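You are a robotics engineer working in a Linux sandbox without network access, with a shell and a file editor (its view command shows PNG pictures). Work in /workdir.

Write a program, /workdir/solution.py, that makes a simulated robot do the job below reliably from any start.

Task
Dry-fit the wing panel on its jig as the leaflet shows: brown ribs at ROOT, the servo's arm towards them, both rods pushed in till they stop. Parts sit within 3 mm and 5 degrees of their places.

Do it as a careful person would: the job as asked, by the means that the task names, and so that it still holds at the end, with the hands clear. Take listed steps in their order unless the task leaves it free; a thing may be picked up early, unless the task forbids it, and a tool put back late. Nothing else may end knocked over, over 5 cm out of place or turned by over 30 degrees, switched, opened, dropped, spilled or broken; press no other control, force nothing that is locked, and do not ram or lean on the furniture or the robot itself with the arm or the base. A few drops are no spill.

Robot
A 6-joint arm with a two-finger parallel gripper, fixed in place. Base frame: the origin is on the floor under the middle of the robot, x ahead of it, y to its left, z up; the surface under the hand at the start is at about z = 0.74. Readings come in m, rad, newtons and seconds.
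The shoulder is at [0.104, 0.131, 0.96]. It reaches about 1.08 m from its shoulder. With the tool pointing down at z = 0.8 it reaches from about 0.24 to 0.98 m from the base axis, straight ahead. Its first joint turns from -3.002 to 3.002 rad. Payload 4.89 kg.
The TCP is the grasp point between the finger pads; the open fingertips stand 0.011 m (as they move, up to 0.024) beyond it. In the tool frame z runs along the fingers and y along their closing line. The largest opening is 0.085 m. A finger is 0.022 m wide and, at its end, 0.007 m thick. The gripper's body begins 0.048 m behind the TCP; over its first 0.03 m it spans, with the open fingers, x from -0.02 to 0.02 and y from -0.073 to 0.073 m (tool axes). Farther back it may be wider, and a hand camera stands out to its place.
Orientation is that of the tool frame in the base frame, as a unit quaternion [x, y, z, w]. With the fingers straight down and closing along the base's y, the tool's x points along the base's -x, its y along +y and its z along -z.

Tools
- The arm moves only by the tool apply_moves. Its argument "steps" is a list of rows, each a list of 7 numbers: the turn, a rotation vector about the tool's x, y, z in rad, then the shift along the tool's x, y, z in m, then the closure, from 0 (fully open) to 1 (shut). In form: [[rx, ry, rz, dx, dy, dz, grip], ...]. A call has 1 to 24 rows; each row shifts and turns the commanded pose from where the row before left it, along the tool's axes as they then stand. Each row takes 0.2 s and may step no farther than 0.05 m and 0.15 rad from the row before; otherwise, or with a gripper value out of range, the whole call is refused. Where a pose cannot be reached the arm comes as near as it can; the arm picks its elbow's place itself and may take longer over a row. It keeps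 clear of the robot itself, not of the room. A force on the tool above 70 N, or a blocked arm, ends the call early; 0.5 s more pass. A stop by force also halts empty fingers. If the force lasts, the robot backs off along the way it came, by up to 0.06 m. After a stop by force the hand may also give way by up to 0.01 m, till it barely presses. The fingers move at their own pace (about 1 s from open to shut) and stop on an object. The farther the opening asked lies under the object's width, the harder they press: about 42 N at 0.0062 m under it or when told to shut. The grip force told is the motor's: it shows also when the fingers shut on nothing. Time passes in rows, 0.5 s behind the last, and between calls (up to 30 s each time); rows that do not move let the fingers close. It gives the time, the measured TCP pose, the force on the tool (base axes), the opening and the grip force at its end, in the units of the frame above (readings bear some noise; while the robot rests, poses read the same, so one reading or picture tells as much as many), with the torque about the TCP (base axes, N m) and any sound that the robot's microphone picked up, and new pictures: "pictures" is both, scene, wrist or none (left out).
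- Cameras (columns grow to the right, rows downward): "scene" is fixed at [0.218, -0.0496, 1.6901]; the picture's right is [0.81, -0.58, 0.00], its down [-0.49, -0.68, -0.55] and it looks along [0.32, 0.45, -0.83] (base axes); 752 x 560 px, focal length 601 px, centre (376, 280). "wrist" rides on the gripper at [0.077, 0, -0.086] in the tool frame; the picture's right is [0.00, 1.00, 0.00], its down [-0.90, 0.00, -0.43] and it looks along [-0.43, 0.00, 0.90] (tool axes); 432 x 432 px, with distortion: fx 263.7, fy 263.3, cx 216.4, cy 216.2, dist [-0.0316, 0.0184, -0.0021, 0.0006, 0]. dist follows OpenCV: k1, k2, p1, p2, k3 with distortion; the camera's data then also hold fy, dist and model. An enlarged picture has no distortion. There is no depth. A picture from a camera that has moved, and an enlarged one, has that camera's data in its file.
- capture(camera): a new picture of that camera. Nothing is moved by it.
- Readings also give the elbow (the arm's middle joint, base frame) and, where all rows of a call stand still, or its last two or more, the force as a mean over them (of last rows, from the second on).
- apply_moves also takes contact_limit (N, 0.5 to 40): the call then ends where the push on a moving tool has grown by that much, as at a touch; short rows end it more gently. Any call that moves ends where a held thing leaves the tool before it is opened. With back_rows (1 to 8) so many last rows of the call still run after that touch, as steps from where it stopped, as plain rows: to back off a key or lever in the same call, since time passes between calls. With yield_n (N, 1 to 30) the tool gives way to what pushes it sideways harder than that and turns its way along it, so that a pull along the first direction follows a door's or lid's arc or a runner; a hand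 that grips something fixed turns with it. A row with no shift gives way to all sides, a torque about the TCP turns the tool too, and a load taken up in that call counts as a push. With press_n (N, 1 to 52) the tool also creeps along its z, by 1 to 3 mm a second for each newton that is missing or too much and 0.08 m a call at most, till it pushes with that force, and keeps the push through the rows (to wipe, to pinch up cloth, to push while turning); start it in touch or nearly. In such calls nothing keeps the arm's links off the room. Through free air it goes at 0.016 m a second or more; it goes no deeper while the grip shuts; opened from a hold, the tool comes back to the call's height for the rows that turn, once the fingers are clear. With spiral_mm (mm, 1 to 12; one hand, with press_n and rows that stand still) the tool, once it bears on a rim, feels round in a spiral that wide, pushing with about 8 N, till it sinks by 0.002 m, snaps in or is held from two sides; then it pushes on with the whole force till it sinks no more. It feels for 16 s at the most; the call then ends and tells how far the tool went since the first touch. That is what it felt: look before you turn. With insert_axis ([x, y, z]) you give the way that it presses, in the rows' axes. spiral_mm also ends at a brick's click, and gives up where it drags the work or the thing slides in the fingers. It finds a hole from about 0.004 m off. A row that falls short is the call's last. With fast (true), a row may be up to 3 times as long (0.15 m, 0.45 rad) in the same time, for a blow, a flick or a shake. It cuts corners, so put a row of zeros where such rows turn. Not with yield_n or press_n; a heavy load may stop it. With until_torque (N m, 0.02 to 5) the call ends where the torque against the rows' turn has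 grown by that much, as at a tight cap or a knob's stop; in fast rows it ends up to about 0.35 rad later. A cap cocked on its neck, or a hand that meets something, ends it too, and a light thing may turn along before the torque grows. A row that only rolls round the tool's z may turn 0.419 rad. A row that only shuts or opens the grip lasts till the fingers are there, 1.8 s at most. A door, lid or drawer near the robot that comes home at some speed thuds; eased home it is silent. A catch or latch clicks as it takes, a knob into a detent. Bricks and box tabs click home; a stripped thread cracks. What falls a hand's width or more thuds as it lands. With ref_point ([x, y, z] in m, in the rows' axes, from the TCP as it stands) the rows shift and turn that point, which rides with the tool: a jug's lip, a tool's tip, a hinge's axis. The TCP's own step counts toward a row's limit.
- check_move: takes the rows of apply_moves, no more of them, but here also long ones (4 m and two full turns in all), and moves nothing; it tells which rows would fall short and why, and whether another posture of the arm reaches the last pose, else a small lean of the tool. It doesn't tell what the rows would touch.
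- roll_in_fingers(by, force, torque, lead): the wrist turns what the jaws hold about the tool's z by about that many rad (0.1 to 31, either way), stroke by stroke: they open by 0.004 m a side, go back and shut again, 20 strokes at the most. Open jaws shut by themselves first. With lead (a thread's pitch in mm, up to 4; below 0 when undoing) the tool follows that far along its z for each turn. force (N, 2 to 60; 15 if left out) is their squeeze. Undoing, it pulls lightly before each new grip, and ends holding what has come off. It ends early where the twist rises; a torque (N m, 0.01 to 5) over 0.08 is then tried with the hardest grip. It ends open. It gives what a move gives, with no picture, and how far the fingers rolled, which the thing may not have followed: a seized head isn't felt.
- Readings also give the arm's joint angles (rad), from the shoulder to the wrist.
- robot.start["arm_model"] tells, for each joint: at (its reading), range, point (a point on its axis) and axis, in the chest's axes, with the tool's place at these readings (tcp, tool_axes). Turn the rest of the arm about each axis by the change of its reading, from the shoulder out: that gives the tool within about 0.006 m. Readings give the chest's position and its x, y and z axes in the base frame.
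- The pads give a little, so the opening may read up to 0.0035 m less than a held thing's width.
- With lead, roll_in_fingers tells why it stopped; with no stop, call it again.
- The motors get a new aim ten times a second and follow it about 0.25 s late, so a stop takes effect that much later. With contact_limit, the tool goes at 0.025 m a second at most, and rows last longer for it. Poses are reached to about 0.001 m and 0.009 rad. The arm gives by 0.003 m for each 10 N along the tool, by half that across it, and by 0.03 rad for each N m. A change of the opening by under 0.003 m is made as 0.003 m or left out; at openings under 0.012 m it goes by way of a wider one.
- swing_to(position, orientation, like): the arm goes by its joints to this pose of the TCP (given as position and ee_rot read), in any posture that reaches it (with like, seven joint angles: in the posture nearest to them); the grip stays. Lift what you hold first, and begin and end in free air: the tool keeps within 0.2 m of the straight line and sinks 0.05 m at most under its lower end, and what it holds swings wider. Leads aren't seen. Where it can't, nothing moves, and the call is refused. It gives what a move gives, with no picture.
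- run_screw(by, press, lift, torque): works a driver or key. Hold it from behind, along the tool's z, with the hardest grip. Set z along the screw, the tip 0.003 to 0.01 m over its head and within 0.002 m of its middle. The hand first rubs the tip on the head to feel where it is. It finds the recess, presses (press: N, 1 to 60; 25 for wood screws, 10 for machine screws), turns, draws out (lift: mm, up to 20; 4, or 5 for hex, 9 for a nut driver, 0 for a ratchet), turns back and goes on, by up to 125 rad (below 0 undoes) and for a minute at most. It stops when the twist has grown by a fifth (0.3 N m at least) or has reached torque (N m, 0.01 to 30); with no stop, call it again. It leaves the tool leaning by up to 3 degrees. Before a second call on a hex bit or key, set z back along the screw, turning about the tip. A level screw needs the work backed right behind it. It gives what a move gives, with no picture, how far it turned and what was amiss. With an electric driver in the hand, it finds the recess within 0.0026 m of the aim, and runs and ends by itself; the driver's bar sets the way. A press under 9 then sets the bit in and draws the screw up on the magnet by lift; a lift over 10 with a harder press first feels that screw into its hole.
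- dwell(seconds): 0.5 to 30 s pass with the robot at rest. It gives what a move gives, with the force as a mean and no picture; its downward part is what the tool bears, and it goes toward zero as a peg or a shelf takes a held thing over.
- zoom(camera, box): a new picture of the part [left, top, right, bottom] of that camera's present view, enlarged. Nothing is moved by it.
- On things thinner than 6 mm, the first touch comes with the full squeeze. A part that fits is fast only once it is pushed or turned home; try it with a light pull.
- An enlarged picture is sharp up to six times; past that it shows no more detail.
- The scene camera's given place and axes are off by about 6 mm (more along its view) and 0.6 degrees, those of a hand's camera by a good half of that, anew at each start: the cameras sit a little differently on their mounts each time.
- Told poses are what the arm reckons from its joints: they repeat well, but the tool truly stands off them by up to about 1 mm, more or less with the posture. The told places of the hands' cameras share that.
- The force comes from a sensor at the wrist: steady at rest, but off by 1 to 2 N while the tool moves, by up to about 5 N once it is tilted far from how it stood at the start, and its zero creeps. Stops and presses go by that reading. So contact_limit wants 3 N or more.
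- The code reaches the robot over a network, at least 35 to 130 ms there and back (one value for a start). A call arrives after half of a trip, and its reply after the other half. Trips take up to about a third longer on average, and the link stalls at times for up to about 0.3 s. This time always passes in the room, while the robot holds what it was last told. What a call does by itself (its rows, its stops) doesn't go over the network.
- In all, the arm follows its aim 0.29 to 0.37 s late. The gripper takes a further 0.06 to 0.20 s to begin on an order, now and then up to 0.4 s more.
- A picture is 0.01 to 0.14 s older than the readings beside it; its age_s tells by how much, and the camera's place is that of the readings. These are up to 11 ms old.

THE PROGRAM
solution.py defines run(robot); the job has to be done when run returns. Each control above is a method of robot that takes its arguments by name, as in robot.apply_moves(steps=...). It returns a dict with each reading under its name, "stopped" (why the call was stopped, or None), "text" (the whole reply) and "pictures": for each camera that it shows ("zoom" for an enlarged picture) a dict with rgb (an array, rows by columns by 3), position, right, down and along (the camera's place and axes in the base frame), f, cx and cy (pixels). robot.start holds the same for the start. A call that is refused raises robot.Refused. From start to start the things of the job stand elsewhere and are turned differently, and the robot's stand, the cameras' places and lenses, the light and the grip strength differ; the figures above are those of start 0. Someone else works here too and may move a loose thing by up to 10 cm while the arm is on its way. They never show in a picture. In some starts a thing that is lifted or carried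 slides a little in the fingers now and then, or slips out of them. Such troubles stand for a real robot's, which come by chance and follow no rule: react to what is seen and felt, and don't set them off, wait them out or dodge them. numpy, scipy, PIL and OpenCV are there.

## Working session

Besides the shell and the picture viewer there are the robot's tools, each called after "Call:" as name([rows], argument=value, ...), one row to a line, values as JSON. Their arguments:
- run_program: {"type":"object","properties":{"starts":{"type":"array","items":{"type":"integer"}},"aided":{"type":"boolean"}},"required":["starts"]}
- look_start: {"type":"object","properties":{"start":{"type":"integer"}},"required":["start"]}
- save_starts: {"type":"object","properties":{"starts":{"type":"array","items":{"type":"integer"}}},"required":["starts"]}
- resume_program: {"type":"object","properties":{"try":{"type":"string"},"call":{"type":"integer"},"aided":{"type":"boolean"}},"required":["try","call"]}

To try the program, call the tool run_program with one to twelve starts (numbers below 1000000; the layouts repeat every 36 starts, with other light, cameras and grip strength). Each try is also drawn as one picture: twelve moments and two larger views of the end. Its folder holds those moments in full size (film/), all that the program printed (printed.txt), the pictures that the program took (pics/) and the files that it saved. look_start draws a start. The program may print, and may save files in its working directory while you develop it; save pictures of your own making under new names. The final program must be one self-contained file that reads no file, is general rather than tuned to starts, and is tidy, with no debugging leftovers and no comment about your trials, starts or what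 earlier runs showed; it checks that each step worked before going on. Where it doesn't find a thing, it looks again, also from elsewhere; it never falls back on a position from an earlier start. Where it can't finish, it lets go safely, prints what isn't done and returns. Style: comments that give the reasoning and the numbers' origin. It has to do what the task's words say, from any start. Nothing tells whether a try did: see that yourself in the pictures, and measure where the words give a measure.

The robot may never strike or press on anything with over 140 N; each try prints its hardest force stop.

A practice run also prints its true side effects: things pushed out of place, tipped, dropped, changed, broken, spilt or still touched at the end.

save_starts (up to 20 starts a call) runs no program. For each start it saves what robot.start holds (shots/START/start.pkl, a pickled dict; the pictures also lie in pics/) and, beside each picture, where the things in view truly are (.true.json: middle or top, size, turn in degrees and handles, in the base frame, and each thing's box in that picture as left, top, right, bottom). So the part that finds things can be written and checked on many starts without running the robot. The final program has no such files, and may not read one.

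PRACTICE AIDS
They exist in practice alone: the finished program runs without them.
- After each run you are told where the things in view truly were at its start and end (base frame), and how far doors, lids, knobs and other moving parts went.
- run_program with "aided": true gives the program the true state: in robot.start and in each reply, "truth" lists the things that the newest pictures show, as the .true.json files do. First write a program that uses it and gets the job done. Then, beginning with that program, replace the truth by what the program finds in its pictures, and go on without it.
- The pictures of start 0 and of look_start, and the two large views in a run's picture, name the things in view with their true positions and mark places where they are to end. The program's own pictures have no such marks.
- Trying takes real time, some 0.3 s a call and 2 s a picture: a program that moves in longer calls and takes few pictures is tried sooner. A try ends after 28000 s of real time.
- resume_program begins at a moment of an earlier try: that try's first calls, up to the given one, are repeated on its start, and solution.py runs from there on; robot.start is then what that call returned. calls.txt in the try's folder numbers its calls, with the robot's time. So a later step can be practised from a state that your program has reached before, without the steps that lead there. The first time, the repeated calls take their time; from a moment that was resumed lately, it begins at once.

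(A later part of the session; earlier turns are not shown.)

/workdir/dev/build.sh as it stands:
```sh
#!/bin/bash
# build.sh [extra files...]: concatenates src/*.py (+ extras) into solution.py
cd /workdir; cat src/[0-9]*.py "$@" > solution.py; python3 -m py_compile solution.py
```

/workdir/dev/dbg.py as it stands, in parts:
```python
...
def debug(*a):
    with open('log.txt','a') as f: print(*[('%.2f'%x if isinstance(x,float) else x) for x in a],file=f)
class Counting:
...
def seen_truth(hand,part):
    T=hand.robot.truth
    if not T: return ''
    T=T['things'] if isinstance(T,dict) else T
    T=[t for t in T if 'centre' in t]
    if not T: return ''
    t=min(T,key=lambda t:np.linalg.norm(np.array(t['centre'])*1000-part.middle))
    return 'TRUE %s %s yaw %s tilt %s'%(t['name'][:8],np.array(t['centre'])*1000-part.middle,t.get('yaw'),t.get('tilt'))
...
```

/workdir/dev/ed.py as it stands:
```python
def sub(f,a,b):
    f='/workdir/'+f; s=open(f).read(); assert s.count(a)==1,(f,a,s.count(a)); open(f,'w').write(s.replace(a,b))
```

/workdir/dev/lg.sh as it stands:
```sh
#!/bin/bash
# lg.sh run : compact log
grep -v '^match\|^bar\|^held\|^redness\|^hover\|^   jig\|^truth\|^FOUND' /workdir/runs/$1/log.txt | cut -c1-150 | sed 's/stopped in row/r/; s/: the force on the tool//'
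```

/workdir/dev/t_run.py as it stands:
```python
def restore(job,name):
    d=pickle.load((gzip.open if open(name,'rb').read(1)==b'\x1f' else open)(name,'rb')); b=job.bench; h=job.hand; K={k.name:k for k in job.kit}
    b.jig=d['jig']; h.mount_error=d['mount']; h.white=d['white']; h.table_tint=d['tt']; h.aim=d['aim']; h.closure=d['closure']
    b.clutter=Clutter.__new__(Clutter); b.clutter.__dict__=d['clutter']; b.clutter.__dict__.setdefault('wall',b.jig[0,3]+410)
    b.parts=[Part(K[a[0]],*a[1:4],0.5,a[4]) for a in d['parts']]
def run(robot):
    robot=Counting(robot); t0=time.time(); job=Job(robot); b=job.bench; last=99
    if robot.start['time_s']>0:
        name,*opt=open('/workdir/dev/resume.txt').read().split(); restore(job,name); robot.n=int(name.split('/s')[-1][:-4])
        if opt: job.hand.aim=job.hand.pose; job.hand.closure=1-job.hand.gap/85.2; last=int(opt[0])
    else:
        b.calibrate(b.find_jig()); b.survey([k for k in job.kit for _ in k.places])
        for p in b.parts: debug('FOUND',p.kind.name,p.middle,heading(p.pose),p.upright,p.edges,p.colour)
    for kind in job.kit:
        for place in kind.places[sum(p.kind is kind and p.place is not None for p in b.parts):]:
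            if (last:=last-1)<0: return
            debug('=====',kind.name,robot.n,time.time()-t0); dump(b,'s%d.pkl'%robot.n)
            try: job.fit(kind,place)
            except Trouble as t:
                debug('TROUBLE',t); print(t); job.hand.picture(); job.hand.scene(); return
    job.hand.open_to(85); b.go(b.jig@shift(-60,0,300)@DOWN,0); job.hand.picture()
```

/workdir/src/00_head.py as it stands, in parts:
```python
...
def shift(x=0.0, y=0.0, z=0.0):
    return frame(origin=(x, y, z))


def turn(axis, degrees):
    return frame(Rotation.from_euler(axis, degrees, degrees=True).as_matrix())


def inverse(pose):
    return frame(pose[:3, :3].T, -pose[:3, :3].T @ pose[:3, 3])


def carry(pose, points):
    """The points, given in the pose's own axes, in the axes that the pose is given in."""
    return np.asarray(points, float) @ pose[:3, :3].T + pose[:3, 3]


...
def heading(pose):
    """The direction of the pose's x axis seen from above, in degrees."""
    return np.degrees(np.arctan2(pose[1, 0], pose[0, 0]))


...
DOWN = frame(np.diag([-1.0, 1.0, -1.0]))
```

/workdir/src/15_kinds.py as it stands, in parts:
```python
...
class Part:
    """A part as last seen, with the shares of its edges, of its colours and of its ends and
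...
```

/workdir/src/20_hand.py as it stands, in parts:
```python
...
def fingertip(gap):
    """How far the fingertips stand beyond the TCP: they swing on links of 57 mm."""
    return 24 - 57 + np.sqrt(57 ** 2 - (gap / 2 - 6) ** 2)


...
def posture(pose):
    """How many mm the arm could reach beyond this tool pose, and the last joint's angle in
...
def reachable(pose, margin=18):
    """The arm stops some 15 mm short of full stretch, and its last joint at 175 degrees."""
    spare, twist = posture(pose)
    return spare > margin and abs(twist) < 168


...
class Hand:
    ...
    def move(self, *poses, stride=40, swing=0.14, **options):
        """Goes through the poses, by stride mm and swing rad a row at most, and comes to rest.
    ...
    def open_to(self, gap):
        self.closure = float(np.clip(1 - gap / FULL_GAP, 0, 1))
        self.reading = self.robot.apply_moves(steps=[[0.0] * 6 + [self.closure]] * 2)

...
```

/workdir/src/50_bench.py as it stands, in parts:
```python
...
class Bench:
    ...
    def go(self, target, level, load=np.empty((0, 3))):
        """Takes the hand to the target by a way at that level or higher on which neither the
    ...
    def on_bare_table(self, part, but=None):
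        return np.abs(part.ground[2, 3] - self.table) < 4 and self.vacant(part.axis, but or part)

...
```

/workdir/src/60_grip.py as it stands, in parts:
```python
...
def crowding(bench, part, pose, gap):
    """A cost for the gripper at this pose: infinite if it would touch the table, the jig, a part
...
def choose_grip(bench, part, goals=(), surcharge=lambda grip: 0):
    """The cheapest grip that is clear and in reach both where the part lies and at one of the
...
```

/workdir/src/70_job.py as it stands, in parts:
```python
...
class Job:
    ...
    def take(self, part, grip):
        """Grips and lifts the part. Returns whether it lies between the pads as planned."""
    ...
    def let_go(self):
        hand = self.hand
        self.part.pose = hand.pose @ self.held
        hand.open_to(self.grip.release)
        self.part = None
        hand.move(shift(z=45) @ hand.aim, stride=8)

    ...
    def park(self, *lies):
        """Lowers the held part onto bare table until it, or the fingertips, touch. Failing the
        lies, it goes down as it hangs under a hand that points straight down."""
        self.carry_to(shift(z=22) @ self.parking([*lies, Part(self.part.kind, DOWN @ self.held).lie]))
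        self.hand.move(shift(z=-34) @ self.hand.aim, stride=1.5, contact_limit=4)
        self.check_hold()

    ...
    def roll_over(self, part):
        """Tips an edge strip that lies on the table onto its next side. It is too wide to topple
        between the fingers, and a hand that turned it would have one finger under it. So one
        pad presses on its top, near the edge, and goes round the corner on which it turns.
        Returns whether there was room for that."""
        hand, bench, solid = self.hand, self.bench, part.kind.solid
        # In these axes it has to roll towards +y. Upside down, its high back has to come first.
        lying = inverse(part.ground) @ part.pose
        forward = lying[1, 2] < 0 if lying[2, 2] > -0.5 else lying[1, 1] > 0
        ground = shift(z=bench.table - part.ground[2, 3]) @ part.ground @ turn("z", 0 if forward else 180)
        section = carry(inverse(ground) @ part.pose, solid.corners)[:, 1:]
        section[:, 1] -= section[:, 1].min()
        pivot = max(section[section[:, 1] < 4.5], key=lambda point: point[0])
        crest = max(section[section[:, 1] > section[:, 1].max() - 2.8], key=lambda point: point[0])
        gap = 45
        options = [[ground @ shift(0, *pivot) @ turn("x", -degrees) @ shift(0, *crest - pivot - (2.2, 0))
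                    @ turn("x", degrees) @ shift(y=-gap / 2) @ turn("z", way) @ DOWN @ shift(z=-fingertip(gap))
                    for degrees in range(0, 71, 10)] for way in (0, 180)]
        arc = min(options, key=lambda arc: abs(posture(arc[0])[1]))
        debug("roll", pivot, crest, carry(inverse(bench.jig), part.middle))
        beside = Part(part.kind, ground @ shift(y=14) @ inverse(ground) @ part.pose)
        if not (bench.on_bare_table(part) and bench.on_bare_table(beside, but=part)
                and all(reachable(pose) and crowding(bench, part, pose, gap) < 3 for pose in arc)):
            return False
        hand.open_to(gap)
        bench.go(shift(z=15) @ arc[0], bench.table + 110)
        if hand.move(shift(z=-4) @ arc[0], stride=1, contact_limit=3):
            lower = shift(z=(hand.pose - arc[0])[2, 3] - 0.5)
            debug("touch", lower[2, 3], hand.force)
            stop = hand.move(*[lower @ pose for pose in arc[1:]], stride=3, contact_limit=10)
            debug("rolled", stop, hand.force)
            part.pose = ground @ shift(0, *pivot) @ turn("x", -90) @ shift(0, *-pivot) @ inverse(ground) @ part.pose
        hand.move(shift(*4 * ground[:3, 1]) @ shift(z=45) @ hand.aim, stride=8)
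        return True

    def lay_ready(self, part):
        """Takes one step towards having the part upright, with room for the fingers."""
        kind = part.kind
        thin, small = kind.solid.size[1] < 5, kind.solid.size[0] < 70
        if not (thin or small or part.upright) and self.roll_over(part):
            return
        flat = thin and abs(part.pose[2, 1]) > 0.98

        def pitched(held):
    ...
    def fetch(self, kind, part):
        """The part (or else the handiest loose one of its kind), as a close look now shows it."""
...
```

```bash
cd /workdir; dev/lg.sh 029_start42
```

```text
===== leading edge strip 128 0.27
refused [694.4   84.75 758.1 ] 0.01 0.007721166 0.01
try [376.48 389.99 791.02] 0.21 0.82524574
refused [380.87 440.83 790.89] 0.01 0.0051311 0.00
try [358.27 393.98 789.33] 0.12 0.6145413
refused [357.48 442.44 786.34] 0.10 0.019265112 0.04
try [357.52 430.01 766.15] 0.10 0.70509917
seen 173 [-232.9    2.2  -11.3] h80 tilt 90 0.52 0.984303 mis inf TRUE leading  [0.33 0.81 0.27] yaw 80.0 tilt 90
roll [8.09 0.2 ] [ 7.93 12.7 ] [-232.93    2.24  -11.27]
touch 1.03 [0.  0.1 1.1]
rolled None [0.1 0.1 0.1]
refused [350.87 359.06 722.23] 0.20 0.7488551 0.02
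try [342.49 381.29 746.44] 0.39 0.94179547
seen 207 [-232.7    2.1  -11.4] h80 tilt 90 0.55 0.98506016 mis inf TRUE leading  [0.12 0.93 0.37] yaw 80.0 tilt 90
roll [8.01 0.02] [ 7.99 12.52] [-232.71    2.12  -11.37]
touch -0.39 [ 0.  -0.2  0.6]
rolled None [-0.2 -0.4  0.8]
refused [351.34 375.96 733.27] 0.18 0.74502075 0.07
try [340.86 381.49 746.65] 0.39 0.9487612
seen 241 [-234.5    2.5  -11.4] h80 tilt 90 0.56 0.9854711 mis inf TRUE leading  [-0.14  0.55  0.35] yaw 80.0 tilt 90
roll [8.02 0.05] [ 7.98 12.55] [-234.46    2.5   -11.36]
seen 252 [-236.9    3.   -11.3] h80 tilt 89 0.57 0.9853925 mis inf TRUE leading  [0.29 0.1  0.26] yaw 80.0 tilt 90
roll [7.96 0.  ] [ 8.04 14.  ] [-236.88    2.95  -11.27]
seen 263 [-239.     3.   -11.4] h80 tilt 91 0.50 0.9862888 mis inf TRUE leading  [0.45 0.06 0.39] yaw 81.0 tilt 90
roll [8.21 0.49] [ 7.83 12.98] [-239.04    2.99  -11.4 ]
touch 0.55 [ 0.2 -0.1  0.5]
rolled None [-0.3 -0.3  0.8]
refused [337.61 394.2  743.01] 0.32 0.9621389 0.04
try [335.09 382.3  746.56] 0.39 0.9378259
seen 297 [-240.5    3.   -11.3] h80 tilt 89 0.55 0.9846706 mis inf TRUE leading  [-0.11  1.04  0.26] yaw 80.0 tilt 90
roll [7.97 0.  ] [ 8.03 14.  ] [-240.49    3.    -11.27]
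seen 308 [-242.5    3.7  -11.2] h80 tilt 89 0.58 0.98501086 mis inf TRUE leading  [-0.12  0.38  0.2 ] yaw 80.0 tilt 90
roll [7.99 0.  ] [ 8.01 14.  ] [-242.48    3.66  -11.22]
touch -0.17 [ 0.2 -0.2  0.9]
rolled None [ 0.2 -0.5 -0.2]
seen 320 [-229.4    1.4  -10.3] h80 tilt 0 0.48 0.9529326 mis 327.0 TRUE leading  [0.79 0.63 0.26] yaw 80.0 tilt 0
plan [345.22 381.37 765.25   0.     0.    79.73] 3.16 26.03 14.03
grip None 13.90 14.03 36.90 [ 0.6 -0.2  0.6] [-0.07 -0.19 -0.06]
down 4 2.89
down 10 0.51
seen 356 [-76.8   0.4   7.9] h-90 tilt 0 0.44 0.9764268 mis 0.4 TRUE leading  [ 0.22 -0.16  0.32] yaw -90.0 tilt 0
```

```bash
cd /workdir; awk '($1>=174 && $1<=180)||($1>=242 && $1<=247)||($1>=309 && $1<=314)' runs/029_start42/moves.txt | cut -c1-150
```

```text
174 apply_moves 2 {} t=364.9 [438.8 364.6 869.4] gap 45.2 F [-0.2  0.1  0.1] T [-0.01 -0.05 -0.03] 
175 apply_moves 18 {} t=369.3 [325.1 384.6 789.2] gap 45.2 F [ 0.3 -0.3  0.7] T [ 0.05  0.02 -0.02] 
176 apply_moves 21 {'contact_limit': 3} t=373.3 [325.5 384.6 775.5] gap 45.2 F [0.  0.1 1.1] T [ 0.02 -0.02 -0.01] stopped in row 17: the force on the
177 apply_moves 8 {'contact_limit': 10} t=375.7 [337.9 383.1 769. ] gap 45.2 F [0.1 0.1 0.1] T [ 0.01 -0.02 -0.02] 
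178 apply_moves 7 {} t=378.0 [341.7 382.1 814.1] gap 45.2 F [ 0.  -0.1 -0.5] T [ 0.01 -0.01 -0.04] 
179 apply_moves 17 {} t=382.2 [334.5 383.5 847.3] gap 45.2 F [ 0.5 -0.5  0.6] T [ 0.06  0.06 -0.02] 
180 apply_moves 2 {} t=384.0 [334.5 383.5 847.3] gap 85.2 F [ 0.3 -0.3  0.6] T [ 0.04  0.01 -0.01] 
242 apply_moves 2 {} t=478.5 [438.3 364.8 869.9] gap 45.2 F [-0.4 -0.2  0.4] T [ 0.04 -0.06 -0.03] 
243 apply_moves 18 {} t=482.9 [324.1 385.  788.7] gap 45.2 F [ 0.4 -0.2  0.5] T [ 0.04  0.05 -0.02] 
244 apply_moves 20 {'contact_limit': 3} t=487.7 [324.  385.7 769.2] gap 45.2 F [0.5 0.  0.3] T [ 0.02  0.06 -0.01] 
245 apply_moves 7 {} t=489.9 [328.1 384.3 814.2] gap 45.2 F [-0.3 -0.1 -0.1] T [ 0.02 -0.04 -0.04] 
246 apply_moves 17 {} t=494.1 [319.2 386.3 845.9] gap 45.2 F [ 0.5 -0.1  0. ] T [ 0.03  0.04 -0.02] 
247 apply_moves 2 {} t=495.9 [319.2 386.3 845.9] gap 85.2 F [ 0.6 -0.2 -0.1] T [ 0.06  0.06 -0.02] 
309 apply_moves 2 {} t=606.0 [432.  366.7 869.2] gap 45.2 F [-0.3  0.  -0.3] T [ 0.   -0.06 -0.01] 
310 apply_moves 18 {} t=610.4 [315.3 386.5 790.8] gap 45.2 F [ 0.6 -0.1  0.3] T [ 0.04  0.07 -0.01] 
311 apply_moves 21 {'contact_limit': 3} t=614.7 [315.9 386.6 775.6] gap 45.2 F [ 0.2 -0.2  0.9] T [ 0.05  0.02 -0.01] stopped in row 18: the force on 
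312 apply_moves 8 {'contact_limit': 10} t=617.1 [329.8 383.9 767.6] gap 45.2 F [ 0.2 -0.5 -0.2] T [ 0.08  0.04 -0.02] 
313 apply_moves 7 {} t=619.3 [334.2 382.7 812.4] gap 45.2 F [ 0.4 -0.3 -0.7] T [ 0.07  0.05 -0.02] 
314 apply_moves 17 {} t=623.5 [325.7 384.7 847.1] gap 45.2 F [ 0.6 -0.4  0.2] T [ 0.08  0.09 -0.03] 
```

```bash
cd /workdir; python3 - <<'E'
import sys; sys.path.insert(0,'dev')
from ed import sub
sub('src/70_job.py','''        crest = max(section[section[:, 1] > section[:, 1].max() - 2.8], key=lambda point: point[0])
''','''        top = section[:, 1].max()
        crest = np.array([section[section[:, 1] > top - 2.8, 0].max() - 3.6, top])
''')
sub('src/70_job.py','shift(0, *crest - pivot - (2.2, 0))','shift(0, *crest - pivot)')
sub('src/70_job.py','lower = shift(z=(hand.pose - arc[0])[2, 3] - 0.5)','lower = shift(z=(hand.pose - arc[0])[2, 3] - 1)')
sub('src/70_job.py','''        ground = shift(z=bench.table - part.ground''','''        forward ^= getattr(self, "flip", False)  # debug
        ground = shift(z=bench.table - part.ground''')
s=open('dev/t_run.py').read()
open('dev/t_base.py','w').write(s[:s.index('def run(robot)')]+'''def resumed(robot):
    robot=Counting(robot); job=Job(robot)
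    name=open('/workdir/dev/resume.txt').read().split()[0]; restore(job,name); robot.n=int(name.split('/s')[-1][:-4])
    job.hand.aim=job.hand.pose; job.hand.closure=1-job.hand.gap/85.2; job.K={k.name:k for k in job.kit}
    return job
def look(job,part):
    part=job.fetch(part.kind,part); lying=inverse(part.ground)@part.pose
    debug("seen",job.hand.robot.n,carry(inverse(job.bench.jig),part.middle).round(1),'h%d'%heading(part.bearing),'z',lying[:3,2],part.edges,seen_truth(job.hand,part)); return part
''')
open('dev/t_roll.py','w').write('''def run(robot):
    job=resumed(robot); b=job.bench
    for name,flips in (('leading edge strip',(0,0,0,0,0,1,1,0,0,0)),('trailing edge strip',(0,0,1,0,0,1,0,0))):
        part=[p for p in b.parts if p.kind.name==name][0]; part=look(job,part)
        if name[0]=='t':
            job.take(part,choose_grip(b,part)); job.park(); job.let_go(); part=look(job,part)
        for f in flips:
            job.flip=bool(f)
            if not job.roll_over(part): debug('no room'); break
            part=look(job,part)
''')
E
dev/build.sh dev/dbg.py dev/t_base.py dev/t_roll.py; echo "/workdir/runs/029_start42/s173.pkl" > dev/resume.txt; sed -n '222,228p' runs/029_start42/calls.txt; head -3 runs/029_start42/calls.txt
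```

```text
222 358.4 s zoom
223 361.1 s apply_moves
224 361.2 s zoom
225 361.3 s zoom
226 364.9 s apply_moves
227 369.3 s apply_moves
228 373.3 s apply_moves
1 0.3 s capture
2 0.5 s capture
3 3.0 s apply_moves
```

Call:
resume_program(try="029_start42", call=225, aided=true)

```text
start 42: the program ran to its end; ended at 1061 s after 412 calls; force stops 0; side effects: none; picture: runs/030_start42/film.png
truly, at the start (base frame, m): tip plate middle [0.569, 0.672, 0.766], turned -90.0 degrees; pale rib middle [0.569, 0.817, 0.762], turned -90.0 degrees; pale rib middle [0.569, 0.788, 0.762], turned -90.0 degrees; pale rib middle [0.569, 0.73, 0.762], turned -90.0 degrees; pale rib middle [0.569, 0.701, 0.762], turned -90.0 degrees; pale rib middle [0.569, 0.614, 0.762], turned -90.0 degrees; root rib middle [0.569, 0.759, 0.762], turned -90.0 degrees; root rib middle [0.569, 0.643, 0.762], turned -90.0 degrees; slotted spar middle [0.644, 0.172, 0.747], turned 1.0 degrees; slotted spar middle [0.64, 0.129, 0.759], turned -1.0 degrees; leading edge strip middle [0.644, 0.086, 0.76], turned 0.0 degrees; trailing edge strip middle [0.644, 0.055, 0.758], turned 0.0 degrees; top spar middle [0.644, 0.024, 0.755], turned 0.0 degrees; top spar middle [0.799, -0.033, 0.743], turned 2.0 degrees; wing joiner rod middle [0.717, 0.275, 0.764], turned -90.0 degrees; locating rod middle [0.751, 0.275, 0.763], turned -90.0 degrees
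truly, at the end (base frame, m): tip plate middle [0.569, 0.672, 0.766], turned -90.0 degrees; pale rib middle [0.569, 0.817, 0.762], turned -90.0 degrees; pale rib middle [0.569, 0.788, 0.762], turned -90.0 degrees; pale rib middle [0.569, 0.73, 0.762], turned -90.0 degrees; pale rib middle [0.569, 0.701, 0.762], turned -90.0 degrees; root rib middle [0.569, 0.759, 0.762], turned -90.0 degrees; root rib middle [0.569, 0.643, 0.762], turned -90.0 degrees; slotted spar middle [0.543, 0.38, 0.765], turned 90.0 degrees; slotted spar middle [0.603, 0.381, 0.765], turned 90.0 degrees; leading edge strip middle [0.354, 0.381, 0.748], turned 80.0 degrees; trailing edge strip middle [0.419, 0.141, 0.746], turned 90.0 degrees; top spar middle [0.644, 0.024, 0.755], turned 0.0 degrees; top spar middle [0.799, -0.033, 0.743], turned 2.0 degrees; wing joiner rod middle [0.717, 0.277, 0.764], turned -90.0 degrees; locating rod middle [0.751, 0.275, 0.763], turned -90.0 degrees; standard servo middle [0.674, -0.135, 0.763], turned -86.0 degrees
```

```bash
cd /workdir; dev/lg.sh 030_start42
```

```text
seen 179 [-232.7    2.1  -11.3] h80 z [ 0.  1. -0.] 0.54 TRUE leading  [0.14 0.92 0.29] yaw 80.0 tilt 90
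roll [8.03 0.07] [ 4.38 14.12] [-232.74    2.13  -11.29]
touch -0.59 [0.  0.1 1.3]
rolled None [ 0.  -0.2  0.4]
seen 197 [-232.6    2.3  -11.4] h80 z [ 0.  1. -0.] 0.56 TRUE leading  [0.03 0.7  0.35] yaw 80.0 tilt 90
roll [8.03 0.07] [ 4.38 14.07] [-232.62    2.35  -11.35]
touch -0.85 [-0.1  0.4  1. ]
rolled None [-0.2  0.   0.5]
refused [363.28 426.6  733.04] 0.20 0.8079363 0.11
try [342.67 381.37 746.63] 0.41 0.9795472
seen 231 [-232.9    2.4  -11.2] h80 z [-0.  1.  0.] 0.57 TRUE leading  [0.34 0.68 0.2 ] yaw 80.0 tilt 90
roll [7.98 0.  ] [ 4.42 14.28] [-232.93    2.37  -11.2 ]
touch -0.85 [-0.1 -0.3  1.4]
rolled None [-0.3 -0.2  0.4]
seen 243 [-220.3    0.4  -10.3] h79 z [-0. -0.  1.] 0.50 TRUE leading  [-0.25  0.64  0.34] yaw 80.0 tilt 0
roll [7.03 0.19] [ 3.37 16.2 ] [-220.35    0.42  -10.33]
touch -0.77 [ 0.5 -0.2  0.9]
rolled None [ 0.7 -0.1  0.3]
seen 261 [-220.3    0.5  -10.4] h79 z [-0. -0.  1.] 0.51 TRUE leading  [-0.31  0.56  0.39] yaw 80.0 tilt 0
roll [7.   0.01] [ 3.4 16.3] [-220.28    0.5   -10.37]
touch -1.08 [0.3 0.  0.6]
rolled None [ 0.6 -0.4  0.2]
seen 279 [-220.3    0.4  -10.1] h79 z [-0.  0.  1.] 0.49 TRUE leading  [-0.27  0.66  0.12] yaw 80.0 tilt 0
roll [6.97 0.  ] [ 3.43 16.23] [-220.33    0.41  -10.11]
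touch -1.20 [ 0.  -0.3  0.9]
rolled None [ 0.5 -0.4  0. ]
refused [352.94 390.89 753.66] 0.17 0.7008633 0.13
try [354.46 379.49 748.25] 0.53 0.97799677
seen 313 [-220.3    0.5  -10.3] h79 z [ 0. -0.  1.] 0.50 TRUE leading  [0.7  0.59 0.35] yaw 80.0 tilt 0
roll [7.   0.03] [-5.   16.03] [-220.29    0.47  -10.34]
touch -2.50 [ 0.3 -0.1  0.7]
rolled None [ 0.  -0.2  0.2]
refused [355.09 390.23 738.28] 0.23 0.7646915 0.04
try [354.24 379.48 748.17] 0.51 0.9771644
seen 347 [-220.5    0.4  -10.3] h79 z [-0. -0.  1.] 0.50 TRUE leading  [-0.1   0.66  0.33] yaw 80.0 tilt 0
roll [7.01 0.1 ] [ 3.39 16.12] [-220.49    0.4   -10.32]
touch -0.70 [ 0.4 -0.1  0.6]
rolled None [ 0.8 -0.2  0.4]
seen 365 [-220.4    0.4  -10.5] h79 z [-0. -0.  1.] 0.49 TRUE leading  [-0.23  0.68  0.51] yaw 80.0 tilt 0
roll [7.02 0.03] [ 3.38 16.11] [-220.36    0.39  -10.5 ]
touch -0.98 [ 0.7 -0.4  0.6]
rolled None [ 0.9 -0.3 -0.4]
refused [348.4  383.04 747.62] 0.08 0.6405237 0.02
try [354.21 379.75 748.31] 0.53 0.9785973
seen 399 [-220.4    0.5  -10.2] h79 z [ 0.   -0.01  1.  ] 0.48 TRUE leading  [-0.21  0.52  0.25] yaw 80.0 tilt 0
roll [7.05 0.26] [ 3.35 16.25] [-220.38    0.54  -10.24]
touch -1.03 [ 0.6 -0.5  0.5]
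rolled None [ 1.  -0.8 -0.1]
refused [349.19 382.86 746.6 ] 0.09 0.70104945 0.02
try [354.41 379.82 748.27] 0.52 0.9790131
seen 433 [-220.4    0.8  -10.3] h79 z [-0. -0.  1.] 0.49 TRUE leading  [-0.17  0.23  0.31] yaw 80.0 tilt 0
seen 439 [  69.6 -325.1   -0.4] h179 z [ 0.   -0.01  1.  ] 0.65 TRUE trailing [0.12 0.44 0.37] yaw 0.0 tilt 0
plan [643.88  54.56 777.89   0.     0.    -0.03] 0.33 25.03 13.03
grip None 12.80 13.03 37.10 [0.9 1.5 0. ] [ 0.43 -0.59 -0.27]
seen 459 [-165.1 -239.2  -12.4] h-90 z [0.   0.07 1.  ] 0.63 TRUE trailing [0.74 0.34 0.2 ] yaw 90.0 tilt 0
roll [6.86 1.06] [ 2.67 11.67] [-165.08 -239.21  -12.38]
touch -2.75 [ 0.4 -0.3  0.7]
rolled None [ 1.  -0.1  0.3]
refused [398.87 189.87 744.01] 0.05 0.19451144 0.01
try [409.42 139.97 745.34] 0.58 0.93768865
seen 493 [-165.1 -239.1  -12.3] h-90 z [0.   0.06 1.  ] 0.64 TRUE trailing [0.74 0.19 0.14] yaw 90.0 tilt 0
roll [6.86 0.87] [ 2.68 11.51] [-165.08 -239.07  -12.32]
touch -2.59 [ 0.5 -0.3  0.6]
rolled None [ 0.8 -0.3 -0.3]
refused [399.35 190.29 743.19] 0.04 0.20131004 0.01
try [409.38 139.93 745.23] 0.58 0.9426076
seen 527 [-165.1 -239.   -12.4] h-90 z [0.   0.07 1.  ] 0.64 TRUE trailing [0.73 0.17 0.21] yaw 90.0 tilt 0
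roll [6.07 0.04] [ 3.3  11.51] [-165.07 -239.04  -12.39]
touch -0.99 [ 0.7 -0.4  1.3]
rolled None [0.2 0.1 0.2]
seen 539 [-155.2 -238.9  -11.8] h-90 z [-0.  1. -0.] 0.58 TRUE trailing [-0.12 -0.01 -0.37] yaw 90.0 tilt 90
roll [5.76 0.06] [ 2.14 13.06] [-155.22 -238.86  -11.79]
touch -0.63 [ 1.  -0.1  1.2]
rolled None [ 1.1 -0.1  0.1]
refused [407.89 189.01 746.71] 0.06 0.18147351 0.01
try [425.03 135.93 779.3 ] 0.40 0.9071255
seen 585 [-153.2 -217.2   19.6] h89 z [ 0.    1.   -0.07] 0.31 TRUE trailing [ -2.18 -21.69 -31.75] yaw 90.0 tilt 90
roll [6.16 0.76] [ 1.71 13.73] [-153.22 -217.21   19.61]
no room
```

```bash
cd /workdir; python3 - <<'E'
import sys; sys.path.insert(0,'dev')
from ed import sub
s=open('src/70_job.py').read()
a=s.index('        pivot = max(section['); b=s.index('    def lay_ready(self, part):')
s=s[:a]+'''        top = section[:, 1].max()
        # The pad's edge is rounded: it bears 2 mm farther out than its face.
        edge, gap = section[section[:, 1] > top - 2.8, 0].max() - 5.5, 45
        start = min([ground @ shift(0, edge - gap / 2, top) @ turn("z", way) @ DOWN @ shift(z=-fingertip(gap))
                     for way in (0, 180)], key=lambda pose: abs(posture(pose)[1]))
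        ahead = ground[:3, 1]
        rolled = Part(part.kind, shift(*12 * ahead) @ part.pose)
        debug("roll", edge, top)
        if not (bench.on_bare_table(part) and bench.on_bare_table(rolled, but=part) and all(
                reachable(pose) and crowding(bench, part, pose, gap) < 3
                for pose in (start, shift(*20 * ahead - (0, 0, top - 2)) @ start))):
            return False
        hand.open_to(gap)
        bench.go(shift(z=15) @ start, bench.table + 110)
        if hand.move(shift(z=-4) @ start, stride=1, contact_limit=3):
            debug("touch", (hand.pose - start)[2, 3], hand.force)
            stop = hand.move(hand.aim, shift(*(top + 2) * ahead) @ hand.aim, stride=0.9, press_n=4)
            debug("rolled", stop, hand.force, carry(inverse(start), hand.pose[:3, 3]))
            part.pose = shift(*-6 * ahead) @ rolled.pose
        hand.move(shift(*4 * ahead) @ hand.aim, shift(*4 * ahead + (0, 0, 45)) @ hand.aim, stride=8)
        return True

'''+s[b:]
open('src/70_job.py','w').write(s)
E
dev/build.sh dev/dbg.py dev/t_base.py dev/t_roll.py
```

```text
(no output)
```

Call:
resume_program(try="029_start42", call=225, aided=true)

```text
start 42: the program ran to its end; ended at 932 s after 248 calls; force stops 0; side effects: none; picture: runs/031_start42/film.png
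truly, at the start (base frame, m): tip plate middle [0.569, 0.672, 0.766], turned -90.0 degrees; pale rib middle [0.569, 0.817, 0.762], turned -90.0 degrees; pale rib middle [0.569, 0.788, 0.762], turned -90.0 degrees; pale rib middle [0.569, 0.73, 0.762], turned -90.0 degrees; pale rib middle [0.569, 0.701, 0.762], turned -90.0 degrees; pale rib middle [0.569, 0.614, 0.762], turned -90.0 degrees; root rib middle [0.569, 0.759, 0.762], turned -90.0 degrees; root rib middle [0.569, 0.643, 0.762], turned -90.0 degrees; slotted spar middle [0.644, 0.172, 0.747], turned 1.0 degrees; slotted spar middle [0.64, 0.129, 0.759], turned -1.0 degrees; leading edge strip middle [0.644, 0.086, 0.76], turned 0.0 degrees; trailing edge strip middle [0.644, 0.055, 0.758], turned 0.0 degrees; top spar middle [0.644, 0.024, 0.755], turned 0.0 degrees; top spar middle [0.799, -0.033, 0.743], turned 2.0 degrees; wing joiner rod middle [0.717, 0.275, 0.764], turned -90.0 degrees; locating rod middle [0.751, 0.275, 0.763], turned -90.0 degrees
truly, at the end (base frame, m): tip plate middle [0.569, 0.672, 0.766], turned -90.0 degrees; pale rib middle [0.569, 0.817, 0.762], turned -90.0 degrees; pale rib middle [0.569, 0.788, 0.762], turned -90.0 degrees; pale rib middle [0.569, 0.73, 0.762], turned -90.0 degrees; pale rib middle [0.569, 0.701, 0.762], turned -90.0 degrees; pale rib middle [0.569, 0.614, 0.762], turned -90.0 degrees; root rib middle [0.569, 0.759, 0.762], turned -90.0 degrees; root rib middle [0.569, 0.643, 0.762], turned -90.0 degrees; slotted spar middle [0.543, 0.38, 0.765], turned 90.0 degrees; slotted spar middle [0.603, 0.381, 0.765], turned 90.0 degrees; leading edge strip middle [0.354, 0.382, 0.748], turned 80.0 degrees; trailing edge strip middle [0.41, 0.139,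 0.746], turned 89.0 degrees; top spar middle [0.644, 0.024, 0.755], turned 0.0 degrees; top spar middle [0.799, -0.033, 0.743], turned 2.0 degrees; wing joiner rod middle [0.717, 0.277, 0.764], turned -90.0 degrees; locating rod middle [0.751, 0.275, 0.763], turned -90.0 degrees
```

```bash
cd /workdir; dev/lg.sh 031_start42
```

```text
seen 179 [-233.     2.3  -11.2] h80 z [ 0.    1.   -0.03] 0.52 TRUE leading  [0.4  0.77 0.16] yaw 80.0 tilt 90
roll 2.32 14.75
touch -0.22 [0.  0.3 0.8]
rolled out of reach [ 0.5 -0.3  0.6] [  0.25 -17.18   8.32]
seen 191 [-220.2    0.2   -9.9] h80 z [ 0. -0.  1.] 0.52 TRUE leading  [ 0.63 -0.17 -0.1 ] yaw 80.0 tilt 0
roll 1.50 16.02
touch 0.20 [ 0.1 -0.2  0.9]
rolled out of reach [ 0.3 -0.2  0.3] [-0.28 18.99 10.2 ]
seen 203 [-233.8    2.4  -11.2] h80 z [-0.  1.  0.] 0.61 TRUE leading  [0.23 0.66 0.23] yaw 80.0 tilt 90
roll 2.53 14.09
touch 0.54 [-0.1 -0.1  0.4]
rolled None [0.2 0.  0.3] [  0.05 -15.84   5.06]
seen 215 [-221.1    0.2  -10.3] h79 z [0. 0. 1.] 0.51 TRUE leading  [0.46 0.83 0.3 ] yaw 80.0 tilt 0
roll -6.91 16.23
touch -0.70 [ 0.4 -0.1  1. ]
rolled out of reach [-1.1  0.4  4. ] [  0.18 -19.24  15.8 ]
seen 227 [-220.3    0.3  -10. ] h79 z [-0.   -0.01  1.  ] 0.47 TRUE leading  [-0.27  0.74  0.06] yaw 80.0 tilt 0
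roll 1.43 16.35
touch 0.18 [ 0.5 -0.3  0.9]
rolled out of reach [ 0.6 -0.7  0.4] [-0.6  18.5  10.72]
seen 239 [-233.8    2.6  -11.1] h79 z [ 0.    1.   -0.02] 0.55 TRUE leading  [0.21 0.42 0.13] yaw 80.0 tilt 90
roll -3.69 14.52
touch -0.39 [-0.3 -0.2  1. ]
rolled out of reach [ 1.7 -0.9  2.9] [-0.15 17.05 13.99]
seen 251 [-233.6    2.4  -11.2] h79 z [-0.    1.    0.02] 0.60 TRUE leading  [0.04 0.62 0.2 ] yaw 80.0 tilt 90
roll -3.89 14.36
touch 0.07 [ 0.1 -0.1  0.2]
rolled out of reach [ 2.7 -1.9  5. ] [-0.57 16.09 13.73]
seen 263 [-233.6    2.5  -11.3] h79 z [-0.    1.    0.01] 0.62 TRUE leading  [0.03 0.54 0.3 ] yaw 80.0 tilt 90
roll 2.58 14.45
touch 0.08 [ 0.1 -0.4  0.7]
rolled out of reach [-0.2 -0.5  0.4] [ -0.35 -17.14   8.62]
seen 275 [-220.7    0.8  -10.5] h79 z [-0. -0.  1.] 0.52 TRUE leading  [0.14 0.29 0.47] yaw 80.0 tilt 0
roll 1.48 16.06
touch 0.07 [0.7 0.  0.8]
rolled out of reach [ 0.6 -0.3  0.2] [ 0.31 18.78 13.23]
seen 287 [-233.5    3.1  -11.4] h79 z [ 0.  1. -0.] 0.57 TRUE leading  [-0.14  0.95  0.36] yaw 80.0 tilt 90
roll 2.50 14.24
touch 0.08 [ 0.3 -0.6  0.8]
rolled out of reach [ 0.2 -0.4  0.1] [  0.28 -17.07   8.72]
seen 299 [-221.     1.3  -10.4] h79 z [0. 0. 1.] 0.49 TRUE leading  [0.37 0.73 0.43] yaw 80.0 tilt 0
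seen 305 [  69.6 -325.    -0.7] h179 z [ 0.   -0.01  1.  ] 0.59 TRUE trailing [0.09 0.32 0.69] yaw 0.0 tilt 0
plan [643.91  54.68 777.57   0.     0.    -0.04] 0.33 25.03 13.03
grip None 12.80 13.03 37.40 [ 0.4 -0.3  0. ] [ 0.08  0.35 -0.16]
seen 325 [-165.3 -240.7  -12.6] h-90 z [-0. -0.  1.] 0.53 TRUE trailing [-0.05  0.81  0.38] yaw 90.0 tilt 0
roll 0.98 11.91
touch -0.18 [ 0.4 -0.1  0.9]
rolled out of reach [ 0.5 -0.8  0.3] [  0.11 -14.17   6.58]
seen 337 [-156.8 -240.8  -11.9] h-90 z [-0.  1. -0.] 0.59 TRUE trailing [ 0.5   0.93 -0.27] yaw 90.0 tilt 90
roll 0.24 13.10
touch 0.33 [ 0.8 -0.3  0.4]
rolled None [ 0.2 -0.6  4.2] [ 0.21 15.16  4.37]
seen 349 [-165.7 -240.7  -12.3] h-90 z [-0.    0.08  1.  ] 0.61 TRUE trailing [0.41 0.86 0.14] yaw 90.0 tilt 0
roll 1.43 11.66
touch 0.17 [ 0.7 -0.6  0.8]
rolled out of reach [ 0.5 -0.5  0.1] [ -0.03 -14.78   7.33]
seen 361 [-157.1 -240.8  -12. ] h-90 z [ 0.  1. -0.] 0.58 TRUE trailing [-0.22  0.97 -0.2 ] yaw 89.0 tilt 90
roll 0.25 13.01
touch 0.62 [ 0.7 -0.5  0.6]
rolled out of reach [ 1.  -0.7  0.4] [-0.53 16.08  6.98]
seen 373 [-166.3 -240.8  -12.5] h-90 z [-0. -0.  1.] 0.56 TRUE trailing [0.   0.92 0.29] yaw 90.0 tilt 0
roll 0.99 11.73
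touch -0.01 [ 0.4 -0.4  0.5]
rolled None [ 0.3 -0.5 -0.1] [  0.13 -14.31   5.91]
seen 385 [-157.7 -240.8  -12.3] h-90 z [0. 1. 0.] 0.59 TRUE trailing [0.39 0.95 0.14] yaw 90.0 tilt 90
roll -2.27 13.09
touch 0.34 [ 0.9 -0.2  0.4]
rolled None [ 0.5 -0.1  0. ] [  0.12 -15.46   1.96]
seen 397 [-148.3 -240.6  -13.9] h-90 z [ 0.   -0.2  -0.98] 0.62 TRUE trailing [-0.    0.75 -0.26] yaw 89.0 tilt 169
roll -0.27 11.45
touch 0.67 [ 0.8 -0.4  0.9]
rolled out of reach [ 0.9 -0.3  0.7] [ 0.24 13.27  5.53]
seen 409 [-155.5 -240.9  -12.4] h-90 z [ 0.  1. -0.] 0.51 TRUE trailing [0.16 1.   0.28] yaw 89.0 tilt 90
roll 0.23 13.26
touch 0.07 [ 0.9 -0.4  1. ]
rolled out of reach [ 0.7 -0.5  0.4] [ 0.02 15.62  6.73]
seen 421 [-164.9 -240.9  -12.6] h-90 z [-0.    0.08  1.  ] 0.61 TRUE trailing [0.54 0.07 0.39] yaw 89.0 tilt 0
```

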